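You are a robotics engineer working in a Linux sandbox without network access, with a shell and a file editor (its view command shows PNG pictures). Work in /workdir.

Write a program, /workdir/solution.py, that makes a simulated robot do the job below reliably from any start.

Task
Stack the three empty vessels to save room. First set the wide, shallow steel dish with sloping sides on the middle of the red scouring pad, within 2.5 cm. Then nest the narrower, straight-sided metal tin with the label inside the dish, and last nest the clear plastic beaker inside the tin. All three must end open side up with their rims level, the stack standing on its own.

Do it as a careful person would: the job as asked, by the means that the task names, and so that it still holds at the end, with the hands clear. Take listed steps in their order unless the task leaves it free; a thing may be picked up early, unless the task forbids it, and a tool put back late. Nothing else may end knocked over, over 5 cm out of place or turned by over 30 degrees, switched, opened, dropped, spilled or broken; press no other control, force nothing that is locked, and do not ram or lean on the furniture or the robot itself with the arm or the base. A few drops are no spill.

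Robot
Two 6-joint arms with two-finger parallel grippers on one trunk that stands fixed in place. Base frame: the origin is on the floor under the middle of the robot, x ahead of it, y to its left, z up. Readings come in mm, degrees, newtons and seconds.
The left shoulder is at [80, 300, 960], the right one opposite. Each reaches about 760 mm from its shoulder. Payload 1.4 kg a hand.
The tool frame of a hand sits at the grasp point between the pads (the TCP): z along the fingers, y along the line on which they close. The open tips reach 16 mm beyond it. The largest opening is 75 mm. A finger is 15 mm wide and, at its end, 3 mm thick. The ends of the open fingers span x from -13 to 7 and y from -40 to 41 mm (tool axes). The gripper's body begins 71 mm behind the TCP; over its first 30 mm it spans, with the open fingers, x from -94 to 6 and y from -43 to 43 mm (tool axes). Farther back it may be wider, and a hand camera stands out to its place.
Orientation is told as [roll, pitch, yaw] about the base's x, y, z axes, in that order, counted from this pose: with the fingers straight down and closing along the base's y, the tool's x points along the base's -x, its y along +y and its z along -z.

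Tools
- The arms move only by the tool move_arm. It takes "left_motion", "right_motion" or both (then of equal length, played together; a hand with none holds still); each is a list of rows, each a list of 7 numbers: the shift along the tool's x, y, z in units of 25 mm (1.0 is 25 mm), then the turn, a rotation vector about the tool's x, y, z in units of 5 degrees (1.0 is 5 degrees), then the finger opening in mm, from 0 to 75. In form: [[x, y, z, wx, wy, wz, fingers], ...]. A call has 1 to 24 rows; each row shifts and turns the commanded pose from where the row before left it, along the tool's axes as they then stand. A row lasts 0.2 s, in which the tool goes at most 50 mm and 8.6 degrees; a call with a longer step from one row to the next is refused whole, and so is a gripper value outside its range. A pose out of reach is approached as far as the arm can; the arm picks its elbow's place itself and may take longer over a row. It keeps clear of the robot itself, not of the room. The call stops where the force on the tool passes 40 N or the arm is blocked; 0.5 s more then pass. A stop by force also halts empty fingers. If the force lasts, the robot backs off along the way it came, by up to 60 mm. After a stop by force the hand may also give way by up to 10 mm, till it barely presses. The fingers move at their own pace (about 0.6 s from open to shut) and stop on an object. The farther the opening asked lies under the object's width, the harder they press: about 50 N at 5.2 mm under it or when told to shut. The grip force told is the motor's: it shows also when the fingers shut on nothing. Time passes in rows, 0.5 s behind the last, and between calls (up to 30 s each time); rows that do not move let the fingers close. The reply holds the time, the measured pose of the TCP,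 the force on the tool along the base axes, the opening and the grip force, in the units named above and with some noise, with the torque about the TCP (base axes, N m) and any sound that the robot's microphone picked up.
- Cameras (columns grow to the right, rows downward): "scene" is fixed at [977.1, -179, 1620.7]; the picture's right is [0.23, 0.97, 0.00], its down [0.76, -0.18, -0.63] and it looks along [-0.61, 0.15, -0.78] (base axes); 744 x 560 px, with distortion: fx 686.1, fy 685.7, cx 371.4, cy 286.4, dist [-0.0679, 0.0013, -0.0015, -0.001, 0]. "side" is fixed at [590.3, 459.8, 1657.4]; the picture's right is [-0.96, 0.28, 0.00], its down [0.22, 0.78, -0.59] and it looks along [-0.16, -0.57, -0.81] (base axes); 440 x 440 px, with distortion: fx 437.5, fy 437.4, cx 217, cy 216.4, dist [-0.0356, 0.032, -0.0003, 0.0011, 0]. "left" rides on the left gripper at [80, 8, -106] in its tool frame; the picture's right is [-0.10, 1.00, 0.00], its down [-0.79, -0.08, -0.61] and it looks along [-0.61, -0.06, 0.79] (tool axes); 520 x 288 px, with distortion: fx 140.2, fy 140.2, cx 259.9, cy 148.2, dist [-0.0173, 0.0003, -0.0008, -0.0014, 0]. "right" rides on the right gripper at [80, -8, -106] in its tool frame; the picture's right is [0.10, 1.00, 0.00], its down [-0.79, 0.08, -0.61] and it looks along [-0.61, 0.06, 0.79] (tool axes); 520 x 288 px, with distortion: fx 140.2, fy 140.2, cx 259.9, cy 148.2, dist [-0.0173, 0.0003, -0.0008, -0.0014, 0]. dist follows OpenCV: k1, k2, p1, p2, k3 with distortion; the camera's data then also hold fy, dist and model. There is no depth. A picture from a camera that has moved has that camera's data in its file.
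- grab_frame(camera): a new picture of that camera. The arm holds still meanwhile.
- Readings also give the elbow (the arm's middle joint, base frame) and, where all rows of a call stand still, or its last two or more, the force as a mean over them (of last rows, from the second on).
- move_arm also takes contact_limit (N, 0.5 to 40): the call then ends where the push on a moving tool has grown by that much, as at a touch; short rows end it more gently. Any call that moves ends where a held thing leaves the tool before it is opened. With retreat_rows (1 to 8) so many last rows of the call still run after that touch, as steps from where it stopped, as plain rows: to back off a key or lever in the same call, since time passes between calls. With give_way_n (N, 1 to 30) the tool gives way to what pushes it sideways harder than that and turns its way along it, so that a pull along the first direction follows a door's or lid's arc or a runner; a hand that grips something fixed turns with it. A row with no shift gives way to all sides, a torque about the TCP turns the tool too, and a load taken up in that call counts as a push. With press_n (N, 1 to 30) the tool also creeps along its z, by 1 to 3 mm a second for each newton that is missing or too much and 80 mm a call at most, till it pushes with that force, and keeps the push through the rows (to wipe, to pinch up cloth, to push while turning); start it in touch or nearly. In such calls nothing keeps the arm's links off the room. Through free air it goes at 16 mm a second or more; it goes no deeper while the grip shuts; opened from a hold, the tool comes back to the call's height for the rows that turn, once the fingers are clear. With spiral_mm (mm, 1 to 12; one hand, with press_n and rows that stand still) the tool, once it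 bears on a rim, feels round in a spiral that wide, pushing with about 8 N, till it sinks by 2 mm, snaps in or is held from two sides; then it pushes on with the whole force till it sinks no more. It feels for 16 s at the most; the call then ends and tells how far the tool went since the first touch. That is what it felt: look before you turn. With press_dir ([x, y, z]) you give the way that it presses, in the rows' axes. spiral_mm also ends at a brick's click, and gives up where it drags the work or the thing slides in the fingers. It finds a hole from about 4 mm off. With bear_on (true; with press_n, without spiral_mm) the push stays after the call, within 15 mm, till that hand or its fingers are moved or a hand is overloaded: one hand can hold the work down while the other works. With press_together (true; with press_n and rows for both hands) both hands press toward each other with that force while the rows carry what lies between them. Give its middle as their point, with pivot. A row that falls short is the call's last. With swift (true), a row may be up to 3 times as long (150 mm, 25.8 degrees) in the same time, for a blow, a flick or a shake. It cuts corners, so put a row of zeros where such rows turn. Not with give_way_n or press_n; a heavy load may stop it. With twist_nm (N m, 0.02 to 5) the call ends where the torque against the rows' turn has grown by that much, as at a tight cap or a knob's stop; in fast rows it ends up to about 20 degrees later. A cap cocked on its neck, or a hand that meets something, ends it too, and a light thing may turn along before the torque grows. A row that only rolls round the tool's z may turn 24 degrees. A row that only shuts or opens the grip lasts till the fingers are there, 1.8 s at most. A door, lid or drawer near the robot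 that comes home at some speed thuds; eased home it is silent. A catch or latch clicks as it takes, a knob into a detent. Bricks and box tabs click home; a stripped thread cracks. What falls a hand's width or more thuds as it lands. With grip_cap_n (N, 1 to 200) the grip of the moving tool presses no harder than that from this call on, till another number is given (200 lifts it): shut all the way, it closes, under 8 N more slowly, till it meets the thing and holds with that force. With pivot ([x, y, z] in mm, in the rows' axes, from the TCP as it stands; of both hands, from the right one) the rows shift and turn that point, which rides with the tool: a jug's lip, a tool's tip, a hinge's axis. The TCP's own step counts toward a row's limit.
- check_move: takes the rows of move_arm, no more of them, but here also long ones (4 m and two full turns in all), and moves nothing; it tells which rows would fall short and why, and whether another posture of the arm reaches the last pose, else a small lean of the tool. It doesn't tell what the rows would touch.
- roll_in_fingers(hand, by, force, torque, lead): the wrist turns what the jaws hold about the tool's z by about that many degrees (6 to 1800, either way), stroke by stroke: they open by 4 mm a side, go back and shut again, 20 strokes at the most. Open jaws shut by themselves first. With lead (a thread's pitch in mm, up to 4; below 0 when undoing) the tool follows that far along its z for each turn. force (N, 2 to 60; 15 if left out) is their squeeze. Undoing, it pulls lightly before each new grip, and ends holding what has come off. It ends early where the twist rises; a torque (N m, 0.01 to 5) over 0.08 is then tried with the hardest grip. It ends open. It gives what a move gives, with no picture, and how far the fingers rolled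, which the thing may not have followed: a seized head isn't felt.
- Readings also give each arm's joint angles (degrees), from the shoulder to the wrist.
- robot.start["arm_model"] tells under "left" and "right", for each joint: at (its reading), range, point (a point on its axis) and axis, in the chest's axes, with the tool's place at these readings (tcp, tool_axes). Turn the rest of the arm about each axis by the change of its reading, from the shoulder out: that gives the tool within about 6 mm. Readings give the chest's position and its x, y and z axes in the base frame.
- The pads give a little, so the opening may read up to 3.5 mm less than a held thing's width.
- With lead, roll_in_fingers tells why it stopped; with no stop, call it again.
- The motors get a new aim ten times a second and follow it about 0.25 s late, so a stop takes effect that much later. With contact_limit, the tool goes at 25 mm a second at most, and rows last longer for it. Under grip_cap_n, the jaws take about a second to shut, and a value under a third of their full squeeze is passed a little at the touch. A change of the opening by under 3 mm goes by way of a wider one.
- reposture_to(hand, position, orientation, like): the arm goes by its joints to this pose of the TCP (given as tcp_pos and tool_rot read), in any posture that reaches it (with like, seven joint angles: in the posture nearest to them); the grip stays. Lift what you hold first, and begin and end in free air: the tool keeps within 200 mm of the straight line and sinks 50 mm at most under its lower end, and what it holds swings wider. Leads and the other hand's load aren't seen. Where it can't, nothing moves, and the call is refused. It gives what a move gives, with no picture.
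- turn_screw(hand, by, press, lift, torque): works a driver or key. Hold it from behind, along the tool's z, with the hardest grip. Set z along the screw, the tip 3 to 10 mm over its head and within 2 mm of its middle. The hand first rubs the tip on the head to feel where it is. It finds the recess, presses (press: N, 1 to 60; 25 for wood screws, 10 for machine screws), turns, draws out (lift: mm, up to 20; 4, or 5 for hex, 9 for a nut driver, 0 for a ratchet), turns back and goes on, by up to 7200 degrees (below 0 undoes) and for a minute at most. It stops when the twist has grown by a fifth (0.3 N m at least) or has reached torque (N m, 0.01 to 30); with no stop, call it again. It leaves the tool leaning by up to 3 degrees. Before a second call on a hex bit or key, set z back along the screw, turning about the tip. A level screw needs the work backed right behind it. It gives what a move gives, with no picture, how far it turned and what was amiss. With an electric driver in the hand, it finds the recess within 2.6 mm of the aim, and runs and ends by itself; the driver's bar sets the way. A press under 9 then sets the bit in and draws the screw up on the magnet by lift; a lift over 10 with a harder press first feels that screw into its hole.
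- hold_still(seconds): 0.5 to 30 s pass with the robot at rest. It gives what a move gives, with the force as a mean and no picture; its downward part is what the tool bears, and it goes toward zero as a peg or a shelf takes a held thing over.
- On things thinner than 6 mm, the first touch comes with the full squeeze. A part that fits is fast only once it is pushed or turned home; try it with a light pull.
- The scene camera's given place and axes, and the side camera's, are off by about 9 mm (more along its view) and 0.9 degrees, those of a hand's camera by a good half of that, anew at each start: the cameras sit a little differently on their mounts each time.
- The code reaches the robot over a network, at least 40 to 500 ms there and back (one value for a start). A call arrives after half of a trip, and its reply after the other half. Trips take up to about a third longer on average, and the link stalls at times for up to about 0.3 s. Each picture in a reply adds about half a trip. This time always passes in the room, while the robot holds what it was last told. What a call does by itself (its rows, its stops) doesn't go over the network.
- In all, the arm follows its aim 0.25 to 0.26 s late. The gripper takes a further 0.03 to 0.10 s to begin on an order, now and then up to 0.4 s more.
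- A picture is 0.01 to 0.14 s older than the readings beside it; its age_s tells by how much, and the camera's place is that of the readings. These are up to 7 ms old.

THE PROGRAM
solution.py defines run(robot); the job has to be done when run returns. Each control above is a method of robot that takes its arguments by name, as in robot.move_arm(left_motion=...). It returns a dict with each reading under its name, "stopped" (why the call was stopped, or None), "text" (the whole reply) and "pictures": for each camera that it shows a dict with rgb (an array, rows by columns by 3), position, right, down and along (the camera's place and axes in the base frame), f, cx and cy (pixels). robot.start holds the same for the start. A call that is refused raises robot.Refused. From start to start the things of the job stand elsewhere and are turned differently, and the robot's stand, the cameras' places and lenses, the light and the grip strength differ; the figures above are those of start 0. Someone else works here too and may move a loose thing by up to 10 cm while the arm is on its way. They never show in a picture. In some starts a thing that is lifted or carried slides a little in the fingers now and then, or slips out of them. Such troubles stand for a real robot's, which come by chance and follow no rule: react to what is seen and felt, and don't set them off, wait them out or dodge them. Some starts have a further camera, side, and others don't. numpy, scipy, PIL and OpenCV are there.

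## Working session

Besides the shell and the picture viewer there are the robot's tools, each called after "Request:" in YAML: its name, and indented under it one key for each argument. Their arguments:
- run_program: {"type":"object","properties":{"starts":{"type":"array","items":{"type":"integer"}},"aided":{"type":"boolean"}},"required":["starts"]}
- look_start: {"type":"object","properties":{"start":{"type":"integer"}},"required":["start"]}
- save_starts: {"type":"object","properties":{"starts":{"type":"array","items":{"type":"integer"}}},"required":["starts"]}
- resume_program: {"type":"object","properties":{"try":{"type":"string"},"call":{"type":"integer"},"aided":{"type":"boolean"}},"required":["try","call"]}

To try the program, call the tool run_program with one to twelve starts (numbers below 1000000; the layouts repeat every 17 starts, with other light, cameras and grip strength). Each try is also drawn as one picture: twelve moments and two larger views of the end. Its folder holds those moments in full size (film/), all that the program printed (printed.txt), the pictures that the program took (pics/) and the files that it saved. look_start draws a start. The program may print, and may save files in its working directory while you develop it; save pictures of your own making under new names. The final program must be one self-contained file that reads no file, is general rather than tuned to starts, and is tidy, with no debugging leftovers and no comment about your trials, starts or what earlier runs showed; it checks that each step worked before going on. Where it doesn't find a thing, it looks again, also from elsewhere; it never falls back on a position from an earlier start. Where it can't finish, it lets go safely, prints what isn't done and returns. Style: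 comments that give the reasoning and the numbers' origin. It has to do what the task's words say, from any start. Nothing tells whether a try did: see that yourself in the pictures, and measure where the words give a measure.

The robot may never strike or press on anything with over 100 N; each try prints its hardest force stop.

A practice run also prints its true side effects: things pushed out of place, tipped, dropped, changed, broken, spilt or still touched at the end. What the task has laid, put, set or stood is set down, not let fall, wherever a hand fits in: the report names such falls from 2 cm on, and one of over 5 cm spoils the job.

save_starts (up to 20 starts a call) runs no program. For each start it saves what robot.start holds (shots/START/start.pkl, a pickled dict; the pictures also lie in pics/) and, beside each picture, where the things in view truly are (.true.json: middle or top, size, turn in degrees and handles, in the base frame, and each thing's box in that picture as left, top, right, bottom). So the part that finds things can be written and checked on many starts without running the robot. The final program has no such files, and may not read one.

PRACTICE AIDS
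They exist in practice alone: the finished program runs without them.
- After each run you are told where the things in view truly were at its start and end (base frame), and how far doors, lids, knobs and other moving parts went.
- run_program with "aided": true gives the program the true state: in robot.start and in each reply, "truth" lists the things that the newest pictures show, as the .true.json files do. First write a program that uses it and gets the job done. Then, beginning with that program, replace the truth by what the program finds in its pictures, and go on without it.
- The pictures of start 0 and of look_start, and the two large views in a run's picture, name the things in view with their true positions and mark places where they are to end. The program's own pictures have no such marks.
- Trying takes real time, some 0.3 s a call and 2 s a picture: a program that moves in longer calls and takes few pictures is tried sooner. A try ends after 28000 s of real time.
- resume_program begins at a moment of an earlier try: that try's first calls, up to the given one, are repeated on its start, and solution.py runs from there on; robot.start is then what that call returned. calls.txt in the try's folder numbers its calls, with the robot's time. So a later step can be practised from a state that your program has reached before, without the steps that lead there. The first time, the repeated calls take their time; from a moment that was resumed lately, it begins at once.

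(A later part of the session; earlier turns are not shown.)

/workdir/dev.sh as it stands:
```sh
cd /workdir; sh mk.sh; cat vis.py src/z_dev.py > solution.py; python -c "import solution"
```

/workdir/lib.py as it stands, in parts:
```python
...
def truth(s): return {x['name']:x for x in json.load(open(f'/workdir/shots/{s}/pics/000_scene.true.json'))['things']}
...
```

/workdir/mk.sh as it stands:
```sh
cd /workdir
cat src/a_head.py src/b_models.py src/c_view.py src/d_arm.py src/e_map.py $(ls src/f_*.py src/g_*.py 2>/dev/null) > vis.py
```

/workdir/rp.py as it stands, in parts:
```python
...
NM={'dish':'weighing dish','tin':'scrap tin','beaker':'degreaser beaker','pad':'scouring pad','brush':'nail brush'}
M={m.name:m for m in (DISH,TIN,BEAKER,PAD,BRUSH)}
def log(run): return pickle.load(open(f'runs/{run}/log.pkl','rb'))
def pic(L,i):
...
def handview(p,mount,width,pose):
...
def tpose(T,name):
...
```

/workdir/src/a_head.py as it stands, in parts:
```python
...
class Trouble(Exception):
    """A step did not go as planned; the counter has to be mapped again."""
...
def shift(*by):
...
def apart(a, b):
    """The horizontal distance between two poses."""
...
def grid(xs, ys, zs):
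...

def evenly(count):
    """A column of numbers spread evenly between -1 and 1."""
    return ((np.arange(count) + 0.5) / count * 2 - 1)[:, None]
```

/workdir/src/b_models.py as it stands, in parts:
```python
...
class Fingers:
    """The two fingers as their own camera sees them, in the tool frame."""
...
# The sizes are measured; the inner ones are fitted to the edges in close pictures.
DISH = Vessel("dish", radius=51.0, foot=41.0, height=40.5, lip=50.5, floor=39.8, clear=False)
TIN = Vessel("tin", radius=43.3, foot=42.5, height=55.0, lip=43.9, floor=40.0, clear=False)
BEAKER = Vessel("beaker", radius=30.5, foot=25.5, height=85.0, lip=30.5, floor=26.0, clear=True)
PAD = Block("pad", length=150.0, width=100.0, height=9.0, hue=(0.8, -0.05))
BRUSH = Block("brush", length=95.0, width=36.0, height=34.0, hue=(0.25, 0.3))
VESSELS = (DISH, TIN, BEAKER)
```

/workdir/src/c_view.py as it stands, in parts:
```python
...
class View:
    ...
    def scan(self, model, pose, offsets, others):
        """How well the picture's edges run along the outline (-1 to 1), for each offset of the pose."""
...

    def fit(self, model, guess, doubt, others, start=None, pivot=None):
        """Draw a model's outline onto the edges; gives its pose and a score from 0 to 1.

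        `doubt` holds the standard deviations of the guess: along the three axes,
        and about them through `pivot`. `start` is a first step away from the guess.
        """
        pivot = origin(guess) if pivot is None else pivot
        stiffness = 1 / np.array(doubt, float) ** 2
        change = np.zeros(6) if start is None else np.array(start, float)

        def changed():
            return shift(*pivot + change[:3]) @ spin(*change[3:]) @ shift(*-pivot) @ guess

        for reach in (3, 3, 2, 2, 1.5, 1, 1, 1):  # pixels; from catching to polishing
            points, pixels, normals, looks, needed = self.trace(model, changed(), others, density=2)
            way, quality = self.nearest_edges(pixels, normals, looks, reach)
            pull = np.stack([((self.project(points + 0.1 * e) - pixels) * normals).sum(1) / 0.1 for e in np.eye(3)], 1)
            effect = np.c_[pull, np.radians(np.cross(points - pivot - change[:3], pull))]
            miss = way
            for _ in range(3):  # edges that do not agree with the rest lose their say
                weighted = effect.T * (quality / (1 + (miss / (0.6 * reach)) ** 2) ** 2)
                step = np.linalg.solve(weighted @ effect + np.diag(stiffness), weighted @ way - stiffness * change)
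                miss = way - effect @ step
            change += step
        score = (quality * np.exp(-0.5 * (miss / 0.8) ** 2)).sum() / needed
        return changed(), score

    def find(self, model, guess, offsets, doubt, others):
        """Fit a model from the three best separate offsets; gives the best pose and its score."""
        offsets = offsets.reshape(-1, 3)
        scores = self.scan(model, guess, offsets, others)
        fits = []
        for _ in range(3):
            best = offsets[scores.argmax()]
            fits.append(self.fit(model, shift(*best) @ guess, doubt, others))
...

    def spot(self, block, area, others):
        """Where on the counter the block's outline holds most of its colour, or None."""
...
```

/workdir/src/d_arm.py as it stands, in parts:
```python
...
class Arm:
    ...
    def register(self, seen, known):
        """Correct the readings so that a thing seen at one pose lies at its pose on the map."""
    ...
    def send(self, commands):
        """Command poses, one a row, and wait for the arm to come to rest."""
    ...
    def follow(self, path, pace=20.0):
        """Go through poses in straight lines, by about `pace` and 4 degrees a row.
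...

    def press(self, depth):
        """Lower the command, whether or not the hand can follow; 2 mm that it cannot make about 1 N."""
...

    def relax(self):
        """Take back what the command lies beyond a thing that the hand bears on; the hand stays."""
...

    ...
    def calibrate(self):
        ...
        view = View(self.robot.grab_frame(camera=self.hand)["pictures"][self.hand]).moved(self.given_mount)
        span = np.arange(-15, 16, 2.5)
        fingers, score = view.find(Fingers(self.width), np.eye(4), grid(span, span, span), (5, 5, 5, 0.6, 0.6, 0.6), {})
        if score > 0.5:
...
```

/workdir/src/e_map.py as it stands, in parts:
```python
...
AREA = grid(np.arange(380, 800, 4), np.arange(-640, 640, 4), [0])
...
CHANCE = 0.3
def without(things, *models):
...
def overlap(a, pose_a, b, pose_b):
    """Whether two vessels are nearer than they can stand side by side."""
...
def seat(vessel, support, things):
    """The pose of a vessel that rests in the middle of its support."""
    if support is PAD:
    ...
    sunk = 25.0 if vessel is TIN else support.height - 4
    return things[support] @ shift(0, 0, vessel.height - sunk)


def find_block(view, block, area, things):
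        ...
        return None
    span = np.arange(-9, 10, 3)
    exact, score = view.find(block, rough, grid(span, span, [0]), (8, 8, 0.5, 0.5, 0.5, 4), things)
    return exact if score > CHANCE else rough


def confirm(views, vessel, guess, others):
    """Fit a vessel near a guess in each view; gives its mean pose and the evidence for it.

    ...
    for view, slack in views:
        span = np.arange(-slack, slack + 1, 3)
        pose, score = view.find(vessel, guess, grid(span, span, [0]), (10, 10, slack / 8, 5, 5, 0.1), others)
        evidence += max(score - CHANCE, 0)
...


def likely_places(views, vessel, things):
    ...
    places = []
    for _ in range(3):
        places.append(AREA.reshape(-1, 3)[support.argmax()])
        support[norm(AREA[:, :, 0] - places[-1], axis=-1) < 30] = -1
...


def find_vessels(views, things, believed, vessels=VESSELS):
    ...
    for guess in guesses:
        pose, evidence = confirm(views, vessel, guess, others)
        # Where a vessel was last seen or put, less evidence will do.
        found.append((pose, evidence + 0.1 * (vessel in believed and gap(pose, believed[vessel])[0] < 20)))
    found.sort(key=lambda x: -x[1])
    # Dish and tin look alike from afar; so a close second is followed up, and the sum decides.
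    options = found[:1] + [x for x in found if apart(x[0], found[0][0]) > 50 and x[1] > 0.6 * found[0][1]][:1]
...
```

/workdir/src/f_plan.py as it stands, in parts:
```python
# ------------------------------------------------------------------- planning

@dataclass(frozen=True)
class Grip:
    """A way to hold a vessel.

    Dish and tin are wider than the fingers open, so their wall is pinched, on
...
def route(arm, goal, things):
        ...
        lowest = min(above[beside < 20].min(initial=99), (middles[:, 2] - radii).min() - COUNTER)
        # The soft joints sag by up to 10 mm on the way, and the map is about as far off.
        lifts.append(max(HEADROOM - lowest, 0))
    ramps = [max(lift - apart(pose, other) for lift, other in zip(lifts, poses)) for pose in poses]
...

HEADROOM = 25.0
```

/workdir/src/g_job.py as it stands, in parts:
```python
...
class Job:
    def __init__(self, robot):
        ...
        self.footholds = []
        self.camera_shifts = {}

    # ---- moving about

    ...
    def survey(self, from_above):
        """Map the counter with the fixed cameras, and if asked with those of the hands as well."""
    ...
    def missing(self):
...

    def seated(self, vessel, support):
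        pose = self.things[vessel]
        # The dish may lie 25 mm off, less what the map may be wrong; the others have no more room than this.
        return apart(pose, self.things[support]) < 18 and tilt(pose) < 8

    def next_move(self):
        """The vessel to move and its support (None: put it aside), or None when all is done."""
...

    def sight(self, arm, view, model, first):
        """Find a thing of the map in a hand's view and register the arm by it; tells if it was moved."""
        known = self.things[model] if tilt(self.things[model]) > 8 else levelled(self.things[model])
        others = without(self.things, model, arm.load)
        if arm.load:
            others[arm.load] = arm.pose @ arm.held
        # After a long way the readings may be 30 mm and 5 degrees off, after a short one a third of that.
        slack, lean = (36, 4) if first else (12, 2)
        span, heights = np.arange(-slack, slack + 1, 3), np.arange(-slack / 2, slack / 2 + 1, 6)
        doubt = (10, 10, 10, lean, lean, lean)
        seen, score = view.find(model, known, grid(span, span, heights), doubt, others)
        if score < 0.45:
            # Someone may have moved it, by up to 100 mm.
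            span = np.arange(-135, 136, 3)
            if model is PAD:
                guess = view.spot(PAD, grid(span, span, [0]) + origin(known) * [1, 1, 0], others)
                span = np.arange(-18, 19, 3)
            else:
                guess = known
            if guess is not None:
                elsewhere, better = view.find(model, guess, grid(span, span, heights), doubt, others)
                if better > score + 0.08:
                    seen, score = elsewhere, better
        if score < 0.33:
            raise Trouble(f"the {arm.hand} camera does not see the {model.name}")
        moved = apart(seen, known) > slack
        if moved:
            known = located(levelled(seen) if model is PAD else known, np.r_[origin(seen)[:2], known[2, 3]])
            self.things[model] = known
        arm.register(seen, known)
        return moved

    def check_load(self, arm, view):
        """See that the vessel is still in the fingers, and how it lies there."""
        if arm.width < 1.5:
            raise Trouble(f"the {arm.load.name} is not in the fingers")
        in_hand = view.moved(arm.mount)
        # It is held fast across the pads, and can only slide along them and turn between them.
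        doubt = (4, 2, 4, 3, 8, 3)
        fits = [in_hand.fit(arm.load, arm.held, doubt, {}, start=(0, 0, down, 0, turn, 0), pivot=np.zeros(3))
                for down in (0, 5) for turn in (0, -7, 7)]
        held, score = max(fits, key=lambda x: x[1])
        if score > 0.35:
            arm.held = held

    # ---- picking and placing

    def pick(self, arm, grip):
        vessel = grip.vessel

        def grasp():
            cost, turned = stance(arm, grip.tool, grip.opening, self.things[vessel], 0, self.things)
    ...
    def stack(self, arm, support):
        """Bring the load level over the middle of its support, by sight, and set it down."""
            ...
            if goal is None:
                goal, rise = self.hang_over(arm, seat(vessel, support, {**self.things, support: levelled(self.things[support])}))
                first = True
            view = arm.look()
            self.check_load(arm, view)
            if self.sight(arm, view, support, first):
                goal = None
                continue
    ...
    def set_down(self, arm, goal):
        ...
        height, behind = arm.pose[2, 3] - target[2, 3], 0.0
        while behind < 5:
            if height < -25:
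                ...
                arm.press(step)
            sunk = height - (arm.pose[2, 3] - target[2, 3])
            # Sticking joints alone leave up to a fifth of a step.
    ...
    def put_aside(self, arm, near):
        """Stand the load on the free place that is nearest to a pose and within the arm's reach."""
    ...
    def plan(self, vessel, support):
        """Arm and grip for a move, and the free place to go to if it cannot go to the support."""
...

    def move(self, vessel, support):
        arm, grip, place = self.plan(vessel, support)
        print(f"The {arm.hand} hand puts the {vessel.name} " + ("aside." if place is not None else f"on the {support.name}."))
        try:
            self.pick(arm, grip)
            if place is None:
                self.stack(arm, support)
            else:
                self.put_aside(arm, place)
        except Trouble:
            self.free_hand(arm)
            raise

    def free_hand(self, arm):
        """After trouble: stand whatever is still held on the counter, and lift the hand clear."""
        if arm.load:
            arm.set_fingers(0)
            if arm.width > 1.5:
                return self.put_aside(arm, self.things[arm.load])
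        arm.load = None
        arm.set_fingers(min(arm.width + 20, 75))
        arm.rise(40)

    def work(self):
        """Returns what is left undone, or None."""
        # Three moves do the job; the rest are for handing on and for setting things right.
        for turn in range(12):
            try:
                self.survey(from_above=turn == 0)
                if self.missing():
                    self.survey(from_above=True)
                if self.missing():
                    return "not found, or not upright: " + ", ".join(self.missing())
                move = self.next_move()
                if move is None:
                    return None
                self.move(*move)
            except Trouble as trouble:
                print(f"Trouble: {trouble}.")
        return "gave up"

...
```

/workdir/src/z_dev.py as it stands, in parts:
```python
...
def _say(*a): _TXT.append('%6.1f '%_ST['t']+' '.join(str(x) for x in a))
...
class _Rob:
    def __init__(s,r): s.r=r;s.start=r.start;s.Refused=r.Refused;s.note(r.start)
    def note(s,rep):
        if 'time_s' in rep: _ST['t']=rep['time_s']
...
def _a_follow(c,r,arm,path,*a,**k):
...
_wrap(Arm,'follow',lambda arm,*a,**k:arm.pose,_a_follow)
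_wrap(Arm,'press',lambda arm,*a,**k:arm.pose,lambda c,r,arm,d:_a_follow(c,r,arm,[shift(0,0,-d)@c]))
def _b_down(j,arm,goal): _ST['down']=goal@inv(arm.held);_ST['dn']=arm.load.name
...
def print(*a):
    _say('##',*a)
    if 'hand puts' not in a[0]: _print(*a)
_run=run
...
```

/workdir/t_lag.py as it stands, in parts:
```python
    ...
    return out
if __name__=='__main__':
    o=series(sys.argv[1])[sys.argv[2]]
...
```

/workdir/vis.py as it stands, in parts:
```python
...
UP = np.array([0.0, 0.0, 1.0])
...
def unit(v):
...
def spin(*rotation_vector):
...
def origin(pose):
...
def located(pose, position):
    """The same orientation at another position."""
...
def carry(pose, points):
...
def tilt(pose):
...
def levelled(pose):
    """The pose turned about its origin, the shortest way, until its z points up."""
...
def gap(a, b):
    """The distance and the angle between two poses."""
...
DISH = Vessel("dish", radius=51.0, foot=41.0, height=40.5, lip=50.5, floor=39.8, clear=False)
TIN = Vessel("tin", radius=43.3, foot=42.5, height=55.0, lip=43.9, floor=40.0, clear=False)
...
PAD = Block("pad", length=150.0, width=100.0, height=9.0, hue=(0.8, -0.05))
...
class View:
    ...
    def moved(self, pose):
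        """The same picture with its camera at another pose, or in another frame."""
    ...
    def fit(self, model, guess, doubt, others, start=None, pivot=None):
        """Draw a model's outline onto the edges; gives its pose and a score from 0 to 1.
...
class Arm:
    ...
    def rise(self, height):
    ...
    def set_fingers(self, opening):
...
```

```bash
cd /workdir && cat > t_bias.py <<'E'
from rp import *
import sys,dataclasses
def cases(runs):
    C=[]
    for run in runs:
        L=log(run)
        for e in L:
            if e[0]=='sight' and e[10] and not e[4]:
                _,pi,hand,name,first,vp,ap,mount,width,things,load,held,T=e
                C.append((run,handview(pic(L,pi),mount,width,vp),name,load,ap,mount,things,held,T))
    return C
def est(c,M):
    run,v,name,load,ap,mount,things,held,T=c
    h,s1=v.moved(mount).fit(M[load],held,(4,2,4,3,8,3),{},pivot=np.zeros(3))
    others={M[k]:x for k,x in things.items() if k not in(name,load)};others[M[load]]=ap@h
    P,s2=v.fit(M[name],levelled(things[name]),(10,10,10,2,2,2),others)
    W=located(levelled(P),origin(P))@inv(P);l=W@ap@h
    mid=carry(l,-UP*M[load].height/2);rel=mid-origin(P)
    t=np.array(T[NM[load]]['centre'])-origin(tpose(T,name));f=unit((origin(P)-origin(v.pose))*[1,1,0]);d=rel-t
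    return np.array([d@f,d@np.cross(UP,f),d[2],s1,s2,tilt(l)-T[NM[load]]['tilt']])
if __name__=='__main__':
    C=cases(sys.argv[1:])
    for load in ('dish','tin','beaker'):
        R=np.array([est(c,M) for c in C if c[3]==load])
        if len(R): print(load,len(R),'fwd,side,up,s_load,s_sup,tilt',R.mean(0).round(2),'sd',R.std(0).round(2))
    D=[c for c in C if c[3]=='dish']
    for kw in [dict(length=148,width=98),dict(length=146,width=96),dict(length=152,width=102),dict(height=7),dict(height=5),dict(length=148,width=98,height=7)]:
        R=np.array([est(c,{**M,'pad':dataclasses.replace(PAD,**kw)}) for c in D]);print(kw,R.mean(0).round(2),R.std(0)[:3].round(1))
    for kw in [dict(lip=51.5,radius=52),dict(foot=42),dict(foot=40),dict(floor=41),dict(floor=38.5),dict(height=42),dict(height=39)]:
        R=np.array([est(c,{**M,'dish':dataclasses.replace(DISH,**kw)}) for c in D]);print(kw,R.mean(0).round(2),R.std(0)[:3].round(1))
E
python t_bias.py 006_start0 008_start{1,2,5,6,12,16}; python -c "
from lib import *
for k,v in truth(0).items(): print(k,{a:b for a,b in v.items() if a in('size','size_mm','dims')})"
```

```text
dish 17 fwd,side,up,s_load,s_sup,tilt [-5.61 -0.24  2.37  0.68  0.84 -0.06] sd [1.44 0.71 0.94 0.02 0.1  0.8 ]
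tin 20 fwd,side,up,s_load,s_sup,tilt [ 2.44 -0.17 -0.75  0.55  0.57 -0.51] sd [0.83 0.67 0.93 0.08 0.07 0.96]
beaker 9 fwd,side,up,s_load,s_sup,tilt [ 2.19  0.83 -1.21  0.52  0.53 -2.82] sd [5.44 1.5  4.19 0.05 0.02 3.41]
{'length': 148, 'width': 98} [-3.72 -0.21  1.18  0.68  0.83 -0.05] [1.4 0.7 0.8]
{'length': 146, 'width': 96} [-2.02 -0.   -0.13  0.68  0.8   0.14] [1.9 0.9 0.7]
{'length': 152, 'width': 102} [-7.6  -0.44  3.55  0.68  0.84 -0.01] [1.4 0.7 1.1]
{'height': 7} [-4.15  0.03  2.21  0.68  0.84 -0.01] [1.6 0.6 1. ]
{'height': 5} [-5.76 -0.82  2.41  0.68  0.69  0.21] [3.  2.  1.1]
{'length': 148, 'width': 98, 'height': 7} [-3.14 -0.04  1.02  0.68  0.75  0.34] [2.2 1.5 0.8]
{'lip': 51.5, 'radius': 52} [-4.87 -0.21  1.81  0.66  0.84  0.5 ] [1.3 0.7 0.8]
{'foot': 42} [-4.2  -0.25  2.33  0.66  0.84 -0.02] [1.5 0.7 1. ]
{'foot': 40} [-7.   -0.24  2.39  0.68  0.84  0.18] [1.5 0.7 0.9]
{'floor': 41} [-5.61 -0.24  2.37  0.68  0.84 -0.06] [1.4 0.7 0.9]
{'floor': 38.5} [-5.61 -0.24  2.37  0.68  0.84 -0.06] [1.4 0.7 0.9]
{'height': 42} [-4.17 -0.15  2.08  0.63  0.84  0.4 ] [1.9 0.9 1.2]
{'height': 39} [-7.07 -0.15  2.67  0.61  0.84  0.64] [1.3 0.8 0.8]
weighing dish {'size': [104.0, 101.0, 41.0]}
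scouring pad {'size': [150.0, 100.0, 9.0]}
scrap tin {'size': [90.0, 88.0, 55.0]}
degreaser beaker {'size': [62.0, 60.0, 85.0]}
nail brush {'size': [95.0, 36.0, 34.0]}
jaws drawer {}
green start button {}
black stop button {}
blue count clear button {}
cell light switch {}
collets drawer {}
console emergency stop {}
```

```bash
cd /workdir && python - <<'E'
p='src/b_models.py';s=open(p).read()
s=s.replace("radius=51.0, foot=41.0, height=40.5, lip=50.5, floor=39.8","radius=51.5, foot=41.5, height=40.5, lip=51.0, floor=40.2")
s=s.replace("length=150.0, width=100.0","length=147.0, width=97.0")
open(p,'w').write(s)

p='src/d_arm.py';s=open(p).read()
old=s[s.index('    def press('):s.index('    def relax')]
new='''    def press(self, way):
        """Shift the command, whether or not the hand can follow; 2 mm that it cannot make about 1 N."""
        self.send([shift(*way * share) @ self.command for share in (0.5, 1)])

'''
s=s.replace(old,new)
open(p,'w').write(s)

p='src/f_plan.py';s=open(p).read()
s=s.replace('''        # The soft joints sag by up to 10 mm on the way, and the map is about as far off.
        lifts.append(max(HEADROOM - lowest, 0))''','''        # An empty hand may not have been registered yet, and then reads up to 25 mm too high.
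        lifts.append(max(HEADROOM + (0 if arm.load else 20) - lowest, 0))''')
s=s.replace('''

HEADROOM = 25.0
''','\n')
s=s.replace('''# ------------------------------------------------------------------- planning
''','''# ------------------------------------------------------------------- planning

# The soft joints sag by up to 10 mm on the way, and the map is about as far off.
HEADROOM = 25.0

''')
open(p,'w').write(s)

p='src/g_job.py';s=open(p).read()
old=s[s.index('    def sight('):s.index('    def check_load')]
new='''    def sight(self, arm, view, model, first):
        """Find a thing of the map in a hand's view and register the arm by it; tells if it was moved."""
        known = self.things[model] if tilt(self.things[model]) > 8 else levelled(self.things[model])
        others = without(self.things, model, arm.load)
        neighbours = [(other, pose) for other, pose in others.items()
                      if other in VESSELS and model in VESSELS and not overlap(model, known, other, pose)]
        if arm.load:
            others[arm.load] = arm.pose @ arm.held
        # After a long way the readings may be 35 mm and 7 degrees off, after a short one a third of that.
        slack, lean = (36, 3.5) if first else (12, 1.5)
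        heights, doubt = np.arange(-2 * slack / 3, 2 * slack / 3 + 1, 8), (10, 10, 10, lean, lean, lean)
        seen, score = view.find(model, known, disc(slack, heights), doubt, others)
        if score < 0.5:
            # Someone may have moved it, by up to 100 mm, but not into a neighbour.
            guess, offsets = known, disc(100 + slack, heights)
            for other, pose in neighbours:
                offsets = offsets[norm((origin(known) + offsets - origin(pose))[:, :2], axis=1) > other.radius]
            if model is PAD:
                guess, offsets = view.spot(PAD, AREA, others), disc(36, heights)
            if guess is not None:
                elsewhere, better = view.find(model, guess, offsets, doubt, others)
                if better > score + 0.08:
                    seen, score = elsewhere, better
        if score < 0.35:
            raise Trouble(f"the {arm.hand} camera does not see the {model.name}")
        moved = apart(seen, known) > slack + 8
        if moved:
            known = located(levelled(seen) if model is PAD else known, np.r_[origin(seen)[:2], known[2, 3]])
            self.things[model] = known
        arm.register(seen, known)
        return moved

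'''
s=s.replace(old,new)
old=s[s.index('        while behind < 5:'):s.index('            sunk = height')]
new='''        while behind < (3 if height < 3 else 5):
            if height < -25:
                raise Trouble(f"nothing bears the {vessel.name}")
            if height > 12 and behind < 2:  # it surely hangs free
                step = min(height - 6, 15)
                arm.follow([shift(0, 0, height - step) @ target], pace=6)
            else:
                # Pressed straight down, the soft arm would creep outward.
                step = 3
                arm.press(np.r_[np.clip((origin(target) - origin(arm.pose))[:2] / 2, -1, 1), -step])
'''
s=s.replace(old,new)
s=s.replace("        for _ in range(3):\n            # From behind","        for _ in range(4):\n            # From behind")
open(p,'w').write(s)

p='src/a_head.py';s=open(p).read()
s=s.replace('''def evenly(''','''def disc(radius, heights=(0,)):
    """Offsets 3 mm apart within a horizontal radius, at each of these heights."""
    span = np.arange(-radius, radius + 1, 3)
    offsets = grid(span, span, heights).reshape(-1, 3)
    return offsets[norm(offsets[:, :2], axis=1) <= radius + 2]


def evenly(''')
open(p,'w').write(s)
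p='src/e_map.py';s=open(p).read()
s=s.replace('''    span = np.arange(-9, 10, 3)
    exact, score = view.find(block, rough, grid(span, span, [0]),''','''    exact, score = view.find(block, rough, disc(9),''')
s=s.replace('''        span = np.arange(-slack, slack + 1, 3)
        pose, score = view.find(vessel, guess, grid(span, span, [0]),''','''        pose, score = view.find(vessel, guess, disc(slack),''')
open(p,'w').write(s)
p='src/d_arm.py';s=open(p).read()
s=s.replace('''        span = np.arange(-15, 16, 2.5)
        fingers, score = view.find(Fingers(self.width), np.eye(4), grid(span, span, span),''','''        offsets = disc(15, range(-15, 16, 3))
        fingers, score = view.find(Fingers(self.width), np.eye(4), offsets,''')
open(p,'w').write(s)
p='src/c_view.py';s=open(p).read()
s=s.replace("        offsets = offsets.reshape(-1, 3)\n        scores = self.scan(model, guess","        scores = self.scan(model, guess")
open(p,'w').write(s)
p='src/z_dev.py';s=open(p).read()
s=s.replace("_a_follow(c,r,arm,[shift(0,0,-d)@c])","_a_follow(c,r,arm,[shift(*d)@c])")
open(p,'w').write(s)
E
sh mk.sh; python t_bias.py 006_start0 008_start{1,2,5,6,12,16} | head -3
```

```text
dish 17 fwd,side,up,s_load,s_sup,tilt [-1.69 -0.    0.21  0.68  0.81  0.23] sd [1.44 0.7  0.7  0.03 0.1  1.2 ]
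tin 20 fwd,side,up,s_load,s_sup,tilt [ 1.02 -0.17  0.03  0.55  0.58 -0.56] sd [0.89 0.68 0.84 0.08 0.07 0.99]
beaker 9 fwd,side,up,s_load,s_sup,tilt [ 2.21  0.83 -1.21  0.52  0.53 -2.81] sd [5.43 1.5  4.19 0.05 0.02 3.42]
```

```bash
cd /workdir && python - <<'E'
p='src/e_map.py';s=open(p).read()
s=s.replace('''        pose, evidence = confirm(views, vessel, guess, others)
''','''        pose, evidence = confirm(views, vessel, guess, others)
        # Only the tin, on the dish's sloping wall, can rest askew. Tilts are seen to about 2 degrees.
        if not (vessel is TIN and DISH in things and apart(pose, things[DISH]) < 25 and tilt(pose) > 6):
            pose = levelled(pose)
''')
s=s.replace("    return exact if score > CHANCE else rough","    return levelled(exact) if score > CHANCE else rough")
s=s.replace("    return things[support] @ shift(0, 0, vessel.height - sunk)","    return levelled(things[support] @ shift(0, 0, vessel.height - sunk))")
open(p,'w').write(s)

p='src/g_job.py';s=open(p).read()
s=s.replace("        known = self.things[model] if tilt(self.things[model]) > 8 else levelled(self.things[model])\n","        known = self.things[model]\n")
old=s[s.index('    def seated('):s.index('    def next_move')]
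new='''    def seated(self, vessel, support):
        pose, goal = self.things[vessel], seat(vessel, support, self.things)
        # The dish may lie 25 mm off, less what the map may be wrong; the others have no more room than this.
        return apart(pose, goal) < 19 and abs(pose[2, 3] - goal[2, 3]) < 5 and tilt(pose) < 1

'''
s=s.replace(old,new)
old=s[s.index('    def check_load('):s.index('    # ---- picking')]
new='''    def check_load(self, arm, view):
        """See that the vessel is still in the fingers, and how it lies there; tells if it has swung."""
        if arm.width < 1.5:
            raise Trouble(f"the {arm.load.name} is not in the fingers")
        in_hand = view.moved(arm.mount)
        # It is held fast across the pads, and can only slide along them and turn between them.
        doubt, down = (4, 2, 4, 3, 8, 3), -arm.pose[2, :3]
        for slides, turns in (((0, 5), (0, -7, 7)), ((0, 6, 12, 18), range(-36, 37, 6))):
            fits = [in_hand.fit(arm.load, shift(*slide * down) @ spin(0, turn, 0) @ arm.held, doubt, {}, np.zeros(3))
                    for slide in slides for turn in turns]
            held, score = max(fits, key=lambda x: x[1])
            if score > 0.45:
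                break
        if score < 0.3:
            raise Trouble(f"the {arm.load.name} does not show in the fingers")
        swing, arm.held = gap(arm.held, held)[1], held
        return swing > 6

'''
s=s.replace(old,new)
s=s.replace("seat(vessel, support, {**self.things, support: levelled(self.things[support])})","seat(vessel, support, self.things)")
s=s.replace('''            self.check_load(arm, view)
            if self.sight(arm, view, support, first):
                goal = None''','''            swung = self.check_load(arm, view)
            if self.sight(arm, view, support, first) or swung:
                goal = None''')
old=s[s.index('    def move(self'):]
new='''    def move(self, vessel, support):
        arm, grip, place = self.plan(vessel, support)
        print(f"The {arm.hand} hand takes the {vessel.name} " + ("aside." if place is not None else f"to the {support.name}."))
        self.busy = arm, arm.offset, arm.lean
        self.pick(arm, grip)
        if place is None:
            self.stack(arm, support)
        else:
            self.put_aside(arm, place)
        self.busy = None

    def recover(self):
        """After trouble: stand whatever is still held on the counter, and lift the hand clear."""
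        if self.busy:
            arm, offset, lean = self.busy
            if arm.load:
                arm.set_fingers(0)  # a stop halts the fingers, so the width tells only now
            if arm.load and arm.width > 1.5:
                self.put_aside(arm, self.things[arm.load])
            else:
                arm.load = None
                arm.set_fingers(min(arm.width + 20, 75))
                arm.rise(40)
            # A wrong sighting may have been the cause.
            arm.offset, arm.lean, self.busy = offset, lean, None

    def work(self):
        """Returns what is left undone, or None."""
        # Three moves do the job; the rest are for handing on and for setting things right.
        for turn in range(12):
            try:
                self.recover()
                self.survey(from_above=turn == 0)
                if self.missing():
                    self.survey(from_above=True)
                if self.missing():
                    return "not found, or not upright: " + ", ".join(self.missing())
                move = self.next_move()
                if move is None:
                    return None
                self.move(*move)
            except Trouble as trouble:
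                print(f"Trouble: {trouble}.")
        return "gave up"


def run(robot):
    undone = Job(robot).work()
    print(f"Not done: {undone}." if undone else "The three vessels are stacked on the pad.")
'''
s=s.replace(old,new)
s=s.replace("        self.camera_shifts = {}\n","        self.camera_shifts = {}\n        self.busy = None\n")
open(p,'w').write(s)

p='src/c_view.py';s=open(p).read()
s=s.replace("def fit(self, model, guess, doubt, others, start=None, pivot=None):","def fit(self, model, guess, doubt, others, pivot=None):")
s=s.replace(" and about them through `pivot`. `start` is a first step away from the guess."," and about them through `pivot`.")
s=s.replace("        change = np.zeros(6) if start is None else np.array(start, float)\n","        change = np.zeros(6)\n")
open(p,'w').write(s)
p='src/z_dev.py';s=open(p).read()
s=s.replace("'hand puts'","'hand takes'")
s=s.replace("s.start=r.start;","s.start=r.start;s.noside();")
s=s.replace("    def note(s,rep):","""    def noside(s):
        if int(abs(s.start['pictures']['scene']['position'][0]))%2 and 'side' in s.start['pictures']:
            s.start=dict(s.start);s.start['pictures']={k:v for k,v in s.start['pictures'].items() if k!='side'};_say('NO SIDE')
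    def note(s,rep):""")
open(p,'w').write(s)
E
sh dev.sh; grep -n "pivot" src/c_view.py | head -3
```

```text
126:    def fit(self, model, guess, doubt, others, pivot=None):
130:        and about them through `pivot`.
132:        pivot = origin(guess) if pivot is None else pivot
```

Request:
run_program:
  starts: [1,5,6,12,9,10,13,15]
  aided: true

```text
start 1: the program ran to its end; ended at 311 s after 134 calls; force stops 0; side effects: none; picture: runs/009_start1/film.png
truly, at the start (base frame, mm): weighing dish middle [543.0, -193.0, 820.0], turned 171.0 degrees; scouring pad middle [682.0, -31.0, 805.0], turned 149.0 degrees; scrap tin middle [655.0, -461.0, 828.0], turned -10.0 degrees; degreaser beaker middle [537.0, 63.0, 843.0], turned 148.0 degrees; nail brush middle [625.0, 228.0, 817.0], turned -90.0 degrees; jaws drawer middle [702.0, 235.0, 687.0], slid to 0.0 (shut 0.0, open 420.0); green start button middle [786.0, -385.0, 850.0], slid to -0.0 (shut 0.0, open 4.0); black stop button middle [786.0, -435.0, 850.0], slid to -0.0 (shut 0.0, open 4.0); blue count clear button middle [786.0, -485.0, 850.0], slid to -0.0 (shut 0.0, open 4.0)
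truly, at the end (base frame, mm): weighing dish middle [686.0, -23.0, 829.0], turned -143.0 degrees; scouring pad middle [682.0, -31.0, 804.0], turned 149.0 degrees; scrap tin middle [687.0, -23.0, 853.0], turned 14.0 degrees; degreaser beaker middle [700.0, -21.0, 871.0], turned 130.0 degrees; nail brush middle [625.0, 228.0, 817.0], turned -90.0 degrees
truly, parts that move: jaws drawer slides from 0 (shut) to 420 (open) mm: 0 at the start, 0 to 0 on the way, 0 at the end; green start button slides from 0 (shut) to 4 (open) mm: -0 at the start, -0 to -0 on the way, -0 at the end; black stop button slides from 0 (shut) to 4 (open) mm: -0 at the start, -0 to -0 on the way, -0 at the end; blue count clear button slides from 0 (shut) to 4 (open) mm: -0 at the start, -0 to -0 on the way, -0 at the end; collets drawer slides from 0 (shut) to 420 (open) mm: 0 at the start, 0 to 0 on the way, 0 at the end; cell light switch turns from 0 (shut) to 90 (open) degrees: 90 at the start, 90 to 90 on the way, 90 at the end; console emergency stop slides from 0 (shut) to 8 (open) mm: 0 at the start, 0 to 0 on the way, 0 at the end; narrow cupboard door turns from 0 (shut) to 100 (open) degrees: 0 at the start, 0 to 0 on the way, 0 at the end
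Trouble: the right camera does not see the tin.
The three vessels are stacked on the pad.

start 5: the program ran to its end; ended at 586 s after 251 calls; force stops 0; side effects: none; picture: runs/009_start5/film.png
truly, at the start (base frame, mm): weighing dish middle [602.0, -21.0, 820.0], turned -80.0 degrees; scouring pad middle [589.0, 195.0, 805.0], turned 96.0 degrees; scrap tin middle [553.0, -205.0, 828.0], turned -150.0 degrees; degreaser beaker middle [710.0, 464.0, 843.0], turned 142.0 degrees; nail brush middle [625.0, 490.0, 817.0], turned -90.0 degrees; jaws drawer middle [702.0, 235.0, 687.0], slid to 0.0 (shut 0.0, open 420.0); green start button middle [786.0, -385.0, 850.0], slid to -0.0 (shut 0.0, open 4.0); black stop button middle [786.0, -435.0, 850.0], slid to -0.0 (shut 0.0, open 4.0); blue count clear button middle [786.0, -485.0, 850.0], slid to -0.0 (shut 0.0, open 4.0)
truly, at the end (base frame, mm): weighing dish middle [595.0, 196.0, 829.0], turned -56.0 degrees; scouring pad middle [590.0, 195.0, 804.0], turned 96.0 degrees; scrap tin middle [595.0, 196.0, 853.0], turned -101.0 degrees; degreaser beaker middle [597.0, 194.0, 872.0], turned 51.0 degrees; nail brush middle [625.0, 490.0, 817.0], turned -90.0 degrees
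truly, parts that move: jaws drawer slides from 0 (shut) to 420 (open) mm: 0 at the start, 0 to 0 on the way, 0 at the end; green start button slides from 0 (shut) to 4 (open) mm: -0 at the start, -0 to -0 on the way, -0 at the end; black stop button slides from 0 (shut) to 4 (open) mm: -0 at the start, -0 to -0 on the way, -0 at the end; blue count clear button slides from 0 (shut) to 4 (open) mm: -0 at the start, -0 to -0 on the way, -0 at the end; cell light switch turns from 0 (shut) to 90 (open) degrees: 90 at the start, 90 to 90 on the way, 90 at the end; console emergency stop slides from 0 (shut) to 8 (open) mm: 0 at the start, 0 to 0 on the way, 0 at the end; collets drawer slides from 0 (shut) to 420 (open) mm: 0 at the start, 0 to 0 on the way, 0 at the end; narrow cupboard door turns from 0 (shut) to 100 (open) degrees: 0 at the start, 0 to 0 on the way, 0 at the end
Trouble: the left camera does not see the tin.
Trouble: the left camera does not see the tin.
Trouble: the left camera does not see the tin.
Trouble: the left camera does not see the tin.
Trouble: the left camera does not see the tin.
The three vessels are stacked on the pad.

start 6: the program ran to its end; ended at 710 s after 298 calls; force stops 0; side effects: concentrate is still touched; picture: runs/009_start6/film.png
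truly, at the start (base frame, mm): weighing dish middle [648.0, -365.0, 820.0], turned 55.0 degrees; scouring pad middle [632.0, -132.0, 805.0], turned 108.0 degrees; scrap tin middle [500.0, -505.0, 828.0], turned 164.0 degrees; degreaser beaker middle [501.0, -11.0, 843.0], turned 111.0 degrees; nail brush middle [575.0, 129.0, 817.0], turned -90.0 degrees; jaws drawer middle [652.0, 185.0, 687.0], slid to 0.0 (shut 0.0, open 420.0); green start button middle [736.0, -435.0, 850.0], slid to -0.0 (shut 0.0, open 4.0); black stop button middle [736.0, -485.0, 850.0], slid to -0.0 (shut 0.0, open 4.0); blue count clear button middle [736.0, -535.0, 850.0], slid to -0.0 (shut 0.0, open 4.0); collets drawer middle [652.0, 185.0, 557.0], slid to 0.0 (shut 0.0, open 420.0)
truly, at the end (base frame, mm): weighing dish middle [637.0, -127.0, 829.0], turned 83.0 degrees; scouring pad middle [633.0, -131.0, 804.0], turned 108.0 degrees; scrap tin middle [637.0, -127.0, 853.0], turned -140.0 degrees; degreaser beaker middle [630.0, -121.0, 952.0], turned 100.0 degrees; eighty-hole perforated plate middle [874.0, -44.0, 876.0], turned -89.0 degrees; nail brush middle [575.0, 129.0, 817.0], turned -90.0 degrees; green start button middle [736.0, -435.0, 850.0], slid to -0.0 (shut 0.0, open 4.0); black stop button middle [736.0, -485.0, 850.0], slid to -0.0 (shut 0.0, open 4.0); thin carbide rod middle [1036.0, -126.0, 907.0], turned -117.0 degrees; thin carbide rod middle [1036.0, -109.0, 907.0], turned -154.0 degrees; thin carbide rod middle [1036.0, -92.0, 907.0], turned 169.0 degrees; thin carbide rod middle [1037.0, -75.0, 907.0], turned 132.0 degrees; thin carbide rod middle [1037.0, -58.0, 907.0], turned 95.0 degrees; thin carbide rod middle [1037.0, -40.0, 907.0], turned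 58.0 degrees; thin carbide rod middle [1038.0, -23.0, 907.0], turned 21.0 degrees; jaws drawer middle [652.0, 185.0, 687.0], slid to 0.0 (shut 0.0, open 420.0)
truly, parts that move: jaws drawer slides from 0 (shut) to 420 (open) mm: 0 at the start, 0 to 0 on the way, 0 at the end; green start button slides from 0 (shut) to 4 (open) mm: -0 at the start, -0 to -0 on the way, -0 at the end; black stop button slides from 0 (shut) to 4 (open) mm: -0 at the start, -0 to -0 on the way, -0 at the end; blue count clear button slides from 0 (shut) to 4 (open) mm: -0 at the start, -0 to -0 on the way, -0 at the end; collets drawer slides from 0 (shut) to 420 (open) mm: 0 at the start, 0 to 0 on the way, 0 at the end; cell light switch turns from 0 (shut) to 90 (open) degrees: 90 at the start, 90 to 90 on the way, 90 at the end; console emergency stop slides from 0 (shut) to 8 (open) mm: 0 at the start, 0 to 0 on the way, 0 at the end; main switch turns from 0 (shut) to 90 (open) degrees: 90 at the start, 90 to 90 on the way, 90 at the end
Trouble: the right camera does not see the tin.
Trouble: the right camera does not see the tin.
Trouble: the right camera does not see the tin.
Trouble: the right camera does not see the tin.
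Trouble: the right camera does not see the tin.
Trouble: the right camera does not see the tin.
Trouble: the right camera does not see the tin.
Trouble: the right camera does not see the tin.
Trouble: the right camera does not see the tin.
Trouble: the right camera does not see the tin.
Not done: gave up.

start 12: the program ran to its end; ended at 193 s after 107 calls; force stops 0; side effects: none; picture: runs/009_start12/film.png
truly, at the start (base frame, mm): weighing dish middle [615.0, -294.0, 820.0], turned -159.0 degrees; scouring pad middle [603.0, -88.0, 805.0], turned -180.0 degrees; scrap tin middle [705.0, -438.0, 828.0], turned 177.0 degrees; degreaser beaker middle [698.0, 92.0, 843.0], turned -74.0 degrees; nail brush middle [625.0, 215.0, 817.0], turned -90.0 degrees; jaws drawer middle [702.0, 185.0, 687.0], slid to 0.0 (shut 0.0, open 420.0); green start button middle [786.0, -435.0, 850.0], slid to -0.0 (shut 0.0, open 4.0); black stop button middle [786.0, -485.0, 850.0], slid to -0.0 (shut 0.0, open 4.0)
truly, at the end (base frame, mm): weighing dish middle [611.0, -85.0, 829.0], turned -134.0 degrees; scouring pad middle [604.0, -88.0, 804.0], turned -180.0 degrees; scrap tin middle [610.0, -86.0, 852.0], turned -152.0 degrees; degreaser beaker middle [606.0, -95.0, 871.0], turned -91.0 degrees; nail brush middle [625.0, 215.0, 817.0], turned -90.0 degrees
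truly, parts that move: jaws drawer slides from 0 (shut) to 420 (open) mm: 0 at the start, 0 to 0 on the way, 0 at the end; green start button slides from 0 (shut) to 4 (open) mm: -0 at the start, -0 to -0 on the way, -0 at the end; black stop button slides from 0 (shut) to 4 (open) mm: -0 at the start, -0 to -0 on the way, -0 at the end; blue count clear button slides from 0 (shut) to 4 (open) mm: -0 at the start, -0 to -0 on the way, -0 at the end; cell light switch turns from 0 (shut) to 90 (open) degrees: 90 at the start, 90 to 90 on the way, 90 at the end; console emergency stop slides from 0 (shut) to 8 (open) mm: 0 at the start, 0 to 0 on the way, 0 at the end; main switch turns from 0 (shut) to 90 (open) degrees: 90 at the start, 90 to 90 on the way, 90 at the end; narrow cupboard door turns from 0 (shut) to 100 (open) degrees: 0 at the start, 0 to 0 on the way, 0 at the end
The three vessels are stacked on the pad.

start 9: the program ran to its end; ended at 306 s after 148 calls; force stops 0; side effects: none; picture: runs/009_start9/film.png
truly, at the start (base frame, mm): weighing dish middle [518.0, -261.0, 820.0], turned -10.0 degrees; scouring pad middle [589.0, -101.0, 805.0], turned 23.0 degrees; scrap tin middle [558.0, -426.0, 828.0], turned 161.0 degrees; degreaser beaker middle [586.0, 29.0, 843.0], turned 97.0 degrees; nail brush middle [575.0, 135.0, 817.0], turned -90.0 degrees; jaws drawer middle [652.0, 185.0, 687.0], slid to 0.0 (shut 0.0, open 420.0); green start button middle [736.0, -435.0, 850.0], slid to -0.0 (shut 0.0, open 4.0); black stop button middle [736.0, -485.0, 850.0], slid to -0.0 (shut 0.0, open 4.0); blue count clear button middle [736.0, -535.0, 850.0], slid to -0.0 (shut 0.0, open 4.0); collets drawer middle [652.0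, 185.0, 557.0], slid to 0.0 (shut 0.0, open 420.0)
truly, at the end (base frame, mm): weighing dish middle [591.0, -99.0, 829.0], turned 3.0 degrees; scouring pad middle [590.0, -100.0, 804.0], turned 23.0 degrees; scrap tin middle [591.0, -99.0, 853.0], turned -161.0 degrees; degreaser beaker middle [596.0, -94.0, 872.0], turned 87.0 degrees; nail brush middle [575.0, 135.0, 817.0], turned -90.0 degrees; green start button middle [736.0, -435.0, 850.0], slid to -0.0 (shut 0.0, open 4.0); black stop button middle [736.0, -485.0, 850.0], slid to -0.0 (shut 0.0, open 4.0)
truly, parts that move: jaws drawer slides from 0 (shut) to 420 (open) mm: 0 at the start, 0 to 0 on the way, 0 at the end; green start button slides from 0 (shut) to 4 (open) mm: -0 at the start, -0 to -0 on the way, -0 at the end; black stop button slides from 0 (shut) to 4 (open) mm: -0 at the start, -0 to -0 on the way, -0 at the end; blue count clear button slides from 0 (shut) to 4 (open) mm: -0 at the start, -0 to -0 on the way, -0 at the end; collets drawer slides from 0 (shut) to 420 (open) mm: 0 at the start, 0 to 0 on the way, 0 at the end; cell light switch turns from 0 (shut) to 90 (open) degrees: 90 at the start, 90 to 90 on the way, 90 at the end; console emergency stop slides from 0 (shut) to 8 (open) mm: 0 at the start, 0 to 0 on the way, 0 at the end; main switch turns from 0 (shut) to 90 (open) degrees: 90 at the start, 90 to 90 on the way, 90 at the end
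The three vessels are stacked on the pad.

start 10: the program ran to its end; ended at 281 s after 140 calls; force stops 0; side effects: none; picture: runs/009_start10/film.png
truly, at the start (base frame, mm): weighing dish middle [651.0, 79.0, 820.0], turned -117.0 degrees; scouring pad middle [614.0, 237.0, 805.0], turned 179.0 degrees; scrap tin middle [580.0, -67.0, 828.0], turned 104.0 degrees; degreaser beaker middle [636.0, 372.0, 843.0], turned 68.0 degrees; nail brush middle [575.0, 506.0, 817.0], turned -90.0 degrees; jaws drawer middle [652.0, 285.0, 687.0], slid to 0.0 (shut 0.0, open 420.0); green start button middle [736.0, -335.0, 850.0], slid to -0.0 (shut 0.0, open 4.0); black stop button middle [736.0, -385.0, 850.0], slid to -0.0 (shut 0.0, open 4.0); blue count clear button middle [736.0, -435.0, 850.0], slid to -0.0 (shut 0.0, open 4.0); cell light switch middle [732.0, -506.0, 852.0], turned to 90.0 degrees (shut 0.0, open 90.0); console emergency stop middle [719.0, -550.0, 935.0], slid to 0.0 (shut 0.0, open 8.0); collets drawer middle [652.0, 285.0, 557.0], slid to 0.0 (shut 0.0, open 420.0); main switch middle [732.0, -581.0, 852.0], turned to 90.0 degrees (shut 0.0, open 90.0)
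truly, at the end (base frame, mm): weighing dish middle [622.0, 238.0, 829.0], turned -101.0 degrees; scouring pad middle [615.0, 237.0, 804.0], turned 179.0 degrees; scrap tin middle [622.0, 238.0, 853.0], turned 127.0 degrees; degreaser beaker middle [633.0, 233.0, 871.0], turned 47.0 degrees; nail brush middle [575.0, 506.0, 817.0], turned -90.0 degrees; black stop button middle [736.0, -385.0, 850.0], slid to -0.0 (shut 0.0, open 4.0); console emergency stop middle [719.0, -550.0, 935.0], slid to 0.0 (shut 0.0, open 8.0); green start button middle [736.0, -335.0, 850.0], slid to -0.0 (shut 0.0, open 4.0); blue count clear button middle [736.0, -435.0, 850.0], slid to -0.0 (shut 0.0, open 4.0); cell light switch middle [732.0, -506.0, 852.0], turned to 90.0 degrees (shut 0.0, open 90.0)
truly, parts that move: jaws drawer slides from 0 (shut) to 420 (open) mm: 0 at the start, 0 to 0 on the way, 0 at the end; green start button slides from 0 (shut) to 4 (open) mm: -0 at the start, -0 to -0 on the way, -0 at the end; black stop button slides from 0 (shut) to 4 (open) mm: -0 at the start, -0 to -0 on the way, -0 at the end; blue count clear button slides from 0 (shut) to 4 (open) mm: -0 at the start, -0 to -0 on the way, -0 at the end; cell light switch turns from 0 (shut) to 90 (open) degrees: 90 at the start, 90 to 90 on the way, 90 at the end; console emergency stop slides from 0 (shut) to 8 (open) mm: 0 at the start, 0 to 0 on the way, 0 at the end; collets drawer slides from 0 (shut) to 420 (open) mm: 0 at the start, 0 to 0 on the way, 0 at the end; main switch turns from 0 (shut) to 90 (open) degrees: 90 at the start, 90 to 90 on the way, 90 at the end
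Trouble: the fingers do not get round the beaker.
Trouble: the left camera does not see the tin.
The three vessels are stacked on the pad.

start 13: the program ran to its end; ended at 374 s after 202 calls; force stops 0; side effects: concentrate is still touched; picture: runs/009_start13/film.png
truly, at the start (base frame, mm): weighing dish middle [579.0, -160.0, 820.0], turned 67.0 degrees; scouring pad middle [618.0, 0.0, 805.0], turned 158.0 degrees; scrap tin middle [630.0, -419.0, 828.0], turned 43.0 degrees; degreaser beaker middle [589.0, 131.0, 843.0], turned -13.0 degrees; nail brush middle [575.0, 269.0, 817.0], turned -90.0 degrees; jaws drawer middle [652.0, 185.0, 687.0], slid to 0.0 (shut 0.0, open 420.0); green start button middle [736.0, -435.0, 850.0], slid to -0.0 (shut 0.0, open 4.0); black stop button middle [736.0, -485.0, 850.0], slid to -0.0 (shut 0.0, open 4.0); blue count clear button middle [736.0, -535.0, 850.0], slid to -0.0 (shut 0.0, open 4.0); collets drawer middle [652.0, 185.0, 557.0], slid to 0.0 (shut 0.0, open 420.0)
truly, at the end (base frame, mm): weighing dish middle [633.0, 3.0, 829.0], turned 10.0 degrees; scouring pad middle [627.0, 2.0, 804.0], turned 157.0 degrees; scrap tin middle [634.0, 4.0, 853.0], turned 33.0 degrees; degreaser beaker middle [668.0, 171.0, 858.0], turned -13.0 degrees; nail brush middle [575.0, 269.0, 817.0], turned -90.0 degrees; jaws drawer middle [652.0, 185.0, 687.0], slid to 0.0 (shut 0.0, open 420.0); eighty-hole perforated plate middle [874.0, -44.0, 876.0], turned -89.0 degrees; collets drawer middle [652.0, 185.0, 557.0], slid to 0.0 (shut 0.0, open 420.0); cranked gripper jaw middle [1023.0, 248.0, 806.0], turned -90.0 degrees; thin carbide rod middle [1038.0, 28.0, 907.0], turned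 -90.0 degrees; thin carbide rod middle [1038.0, 11.0, 907.0], turned -53.0 degrees; cranked gripper jaw middle [1065.0, 246.0, 806.0], turned -90.0 degrees; thin carbide rod middle [1038.0, -6.0, 907.0], turned -16.0 degrees; thin carbide rod middle [1056.0, 28.0, 907.0], turned -90.0 degrees; thin carbide rod middle [1038.0, -23.0, 907.0], turned 21.0 degrees; thin carbide rod middle [1037.0, -40.0, 907.0], turned 58.0 degrees
truly, parts that move: jaws drawer slides from 0 (shut) to 420 (open) mm: 0 at the start, 0 to 0 on the way, 0 at the end; green start button slides from 0 (shut) to 4 (open) mm: -0 at the start, -0 to -0 on the way, -0 at the end; black stop button slides from 0 (shut) to 4 (open) mm: -0 at the start, -0 to -0 on the way, -0 at the end; blue count clear button slides from 0 (shut) to 4 (open) mm: -0 at the start, -0 to -0 on the way, -0 at the end; collets drawer slides from 0 (shut) to 420 (open) mm: 0 at the start, 0 to 0 on the way, 0 at the end; cell light switch turns from 0 (shut) to 90 (open) degrees: 90 at the start, 90 to 90 on the way, 90 at the end; console emergency stop slides from 0 (shut) to 8 (open) mm: 0 at the start, 0 to 0 on the way, 0 at the end; narrow cupboard door turns from 0 (shut) to 100 (open) degrees: 0 at the start, 0 to 0 on the way, 0 at the end
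Trouble: the right hand does not get the tin to its place.
Trouble: the left hand does not get the beaker to its place.
Trouble: the beaker met something 20 mm above its place.
Trouble: the beaker met something 20 mm above its place.
Trouble: the beaker met something 20 mm above its place.
Trouble: the beaker met something 20 mm above its place.
Trouble: the beaker met something 20 mm above its place.
Not done: gave up.

start 15: the program ran to its end; ended at 233 s after 123 calls; force stops 0; side effects: none; picture: runs/009_start15/film.png
truly, at the start (base frame, mm): weighing dish middle [648.0, -130.0, 820.0], turned -84.0 degrees; scouring pad middle [527.0, 88.0, 805.0], turned -162.0 degrees; scrap tin middle [503.0, -195.0, 828.0], turned 47.0 degrees; degreaser beaker middle [485.0, 239.0, 843.0], turned 6.0 degrees; nail brush middle [575.0, 387.0, 817.0], turned -90.0 degrees; jaws drawer middle [652.0, 185.0, 687.0], slid to 0.0 (shut 0.0, open 420.0); green start button middle [736.0, -435.0, 850.0], slid to -0.0 (shut 0.0, open 4.0); black stop button middle [736.0, -485.0, 850.0], slid to -0.0 (shut 0.0, open 4.0); blue count clear button middle [736.0, -535.0, 850.0], slid to -0.0 (shut 0.0, open 4.0); collets drawer middle [652.0, 185.0, 557.0], slid to 0.0 (shut 0.0, open 420.0)
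truly, at the end (base frame, mm): weighing dish middle [536.0, 89.0, 829.0], turned -38.0 degrees; scouring pad middle [528.0, 88.0, 804.0], turned -162.0 degrees; scrap tin middle [535.0, 89.0, 853.0], turned 80.0 degrees; degreaser beaker middle [534.0, 89.0, 872.0], turned -10.0 degrees; nail brush middle [575.0, 387.0, 817.0], turned -90.0 degrees; green start button middle [736.0, -435.0, 850.0], slid to -0.0 (shut 0.0, open 4.0); black stop button middle [736.0, -485.0, 850.0], slid to -0.0 (shut 0.0, open 4.0)
truly, parts that move: jaws drawer slides from 0 (shut) to 420 (open) mm: 0 at the start, 0 to 0 on the way, 0 at the end; green start button slides from 0 (shut) to 4 (open) mm: -0 at the start, -0 to -0 on the way, -0 at the end; black stop button slides from 0 (shut) to 4 (open) mm: -0 at the start, -0 to -0 on the way, -0 at the end; blue count clear button slides from 0 (shut) to 4 (open) mm: -0 at the start, -0 to -0 on the way, -0 at the end; collets drawer slides from 0 (shut) to 420 (open) mm: 0 at the start, 0 to 0 on the way, 0 at the end; cell light switch turns from 0 (shut) to 90 (open) degrees: 90 at the start, 90 to 90 on the way, 90 at the end; narrow cupboard door turns from 0 (shut) to 100 (open) degrees: 0 at the start, 0 to 0 on the way, 0 at the end
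Trouble: the dish does not show in the fingers.
The three vessels are stacked on the pad.
```

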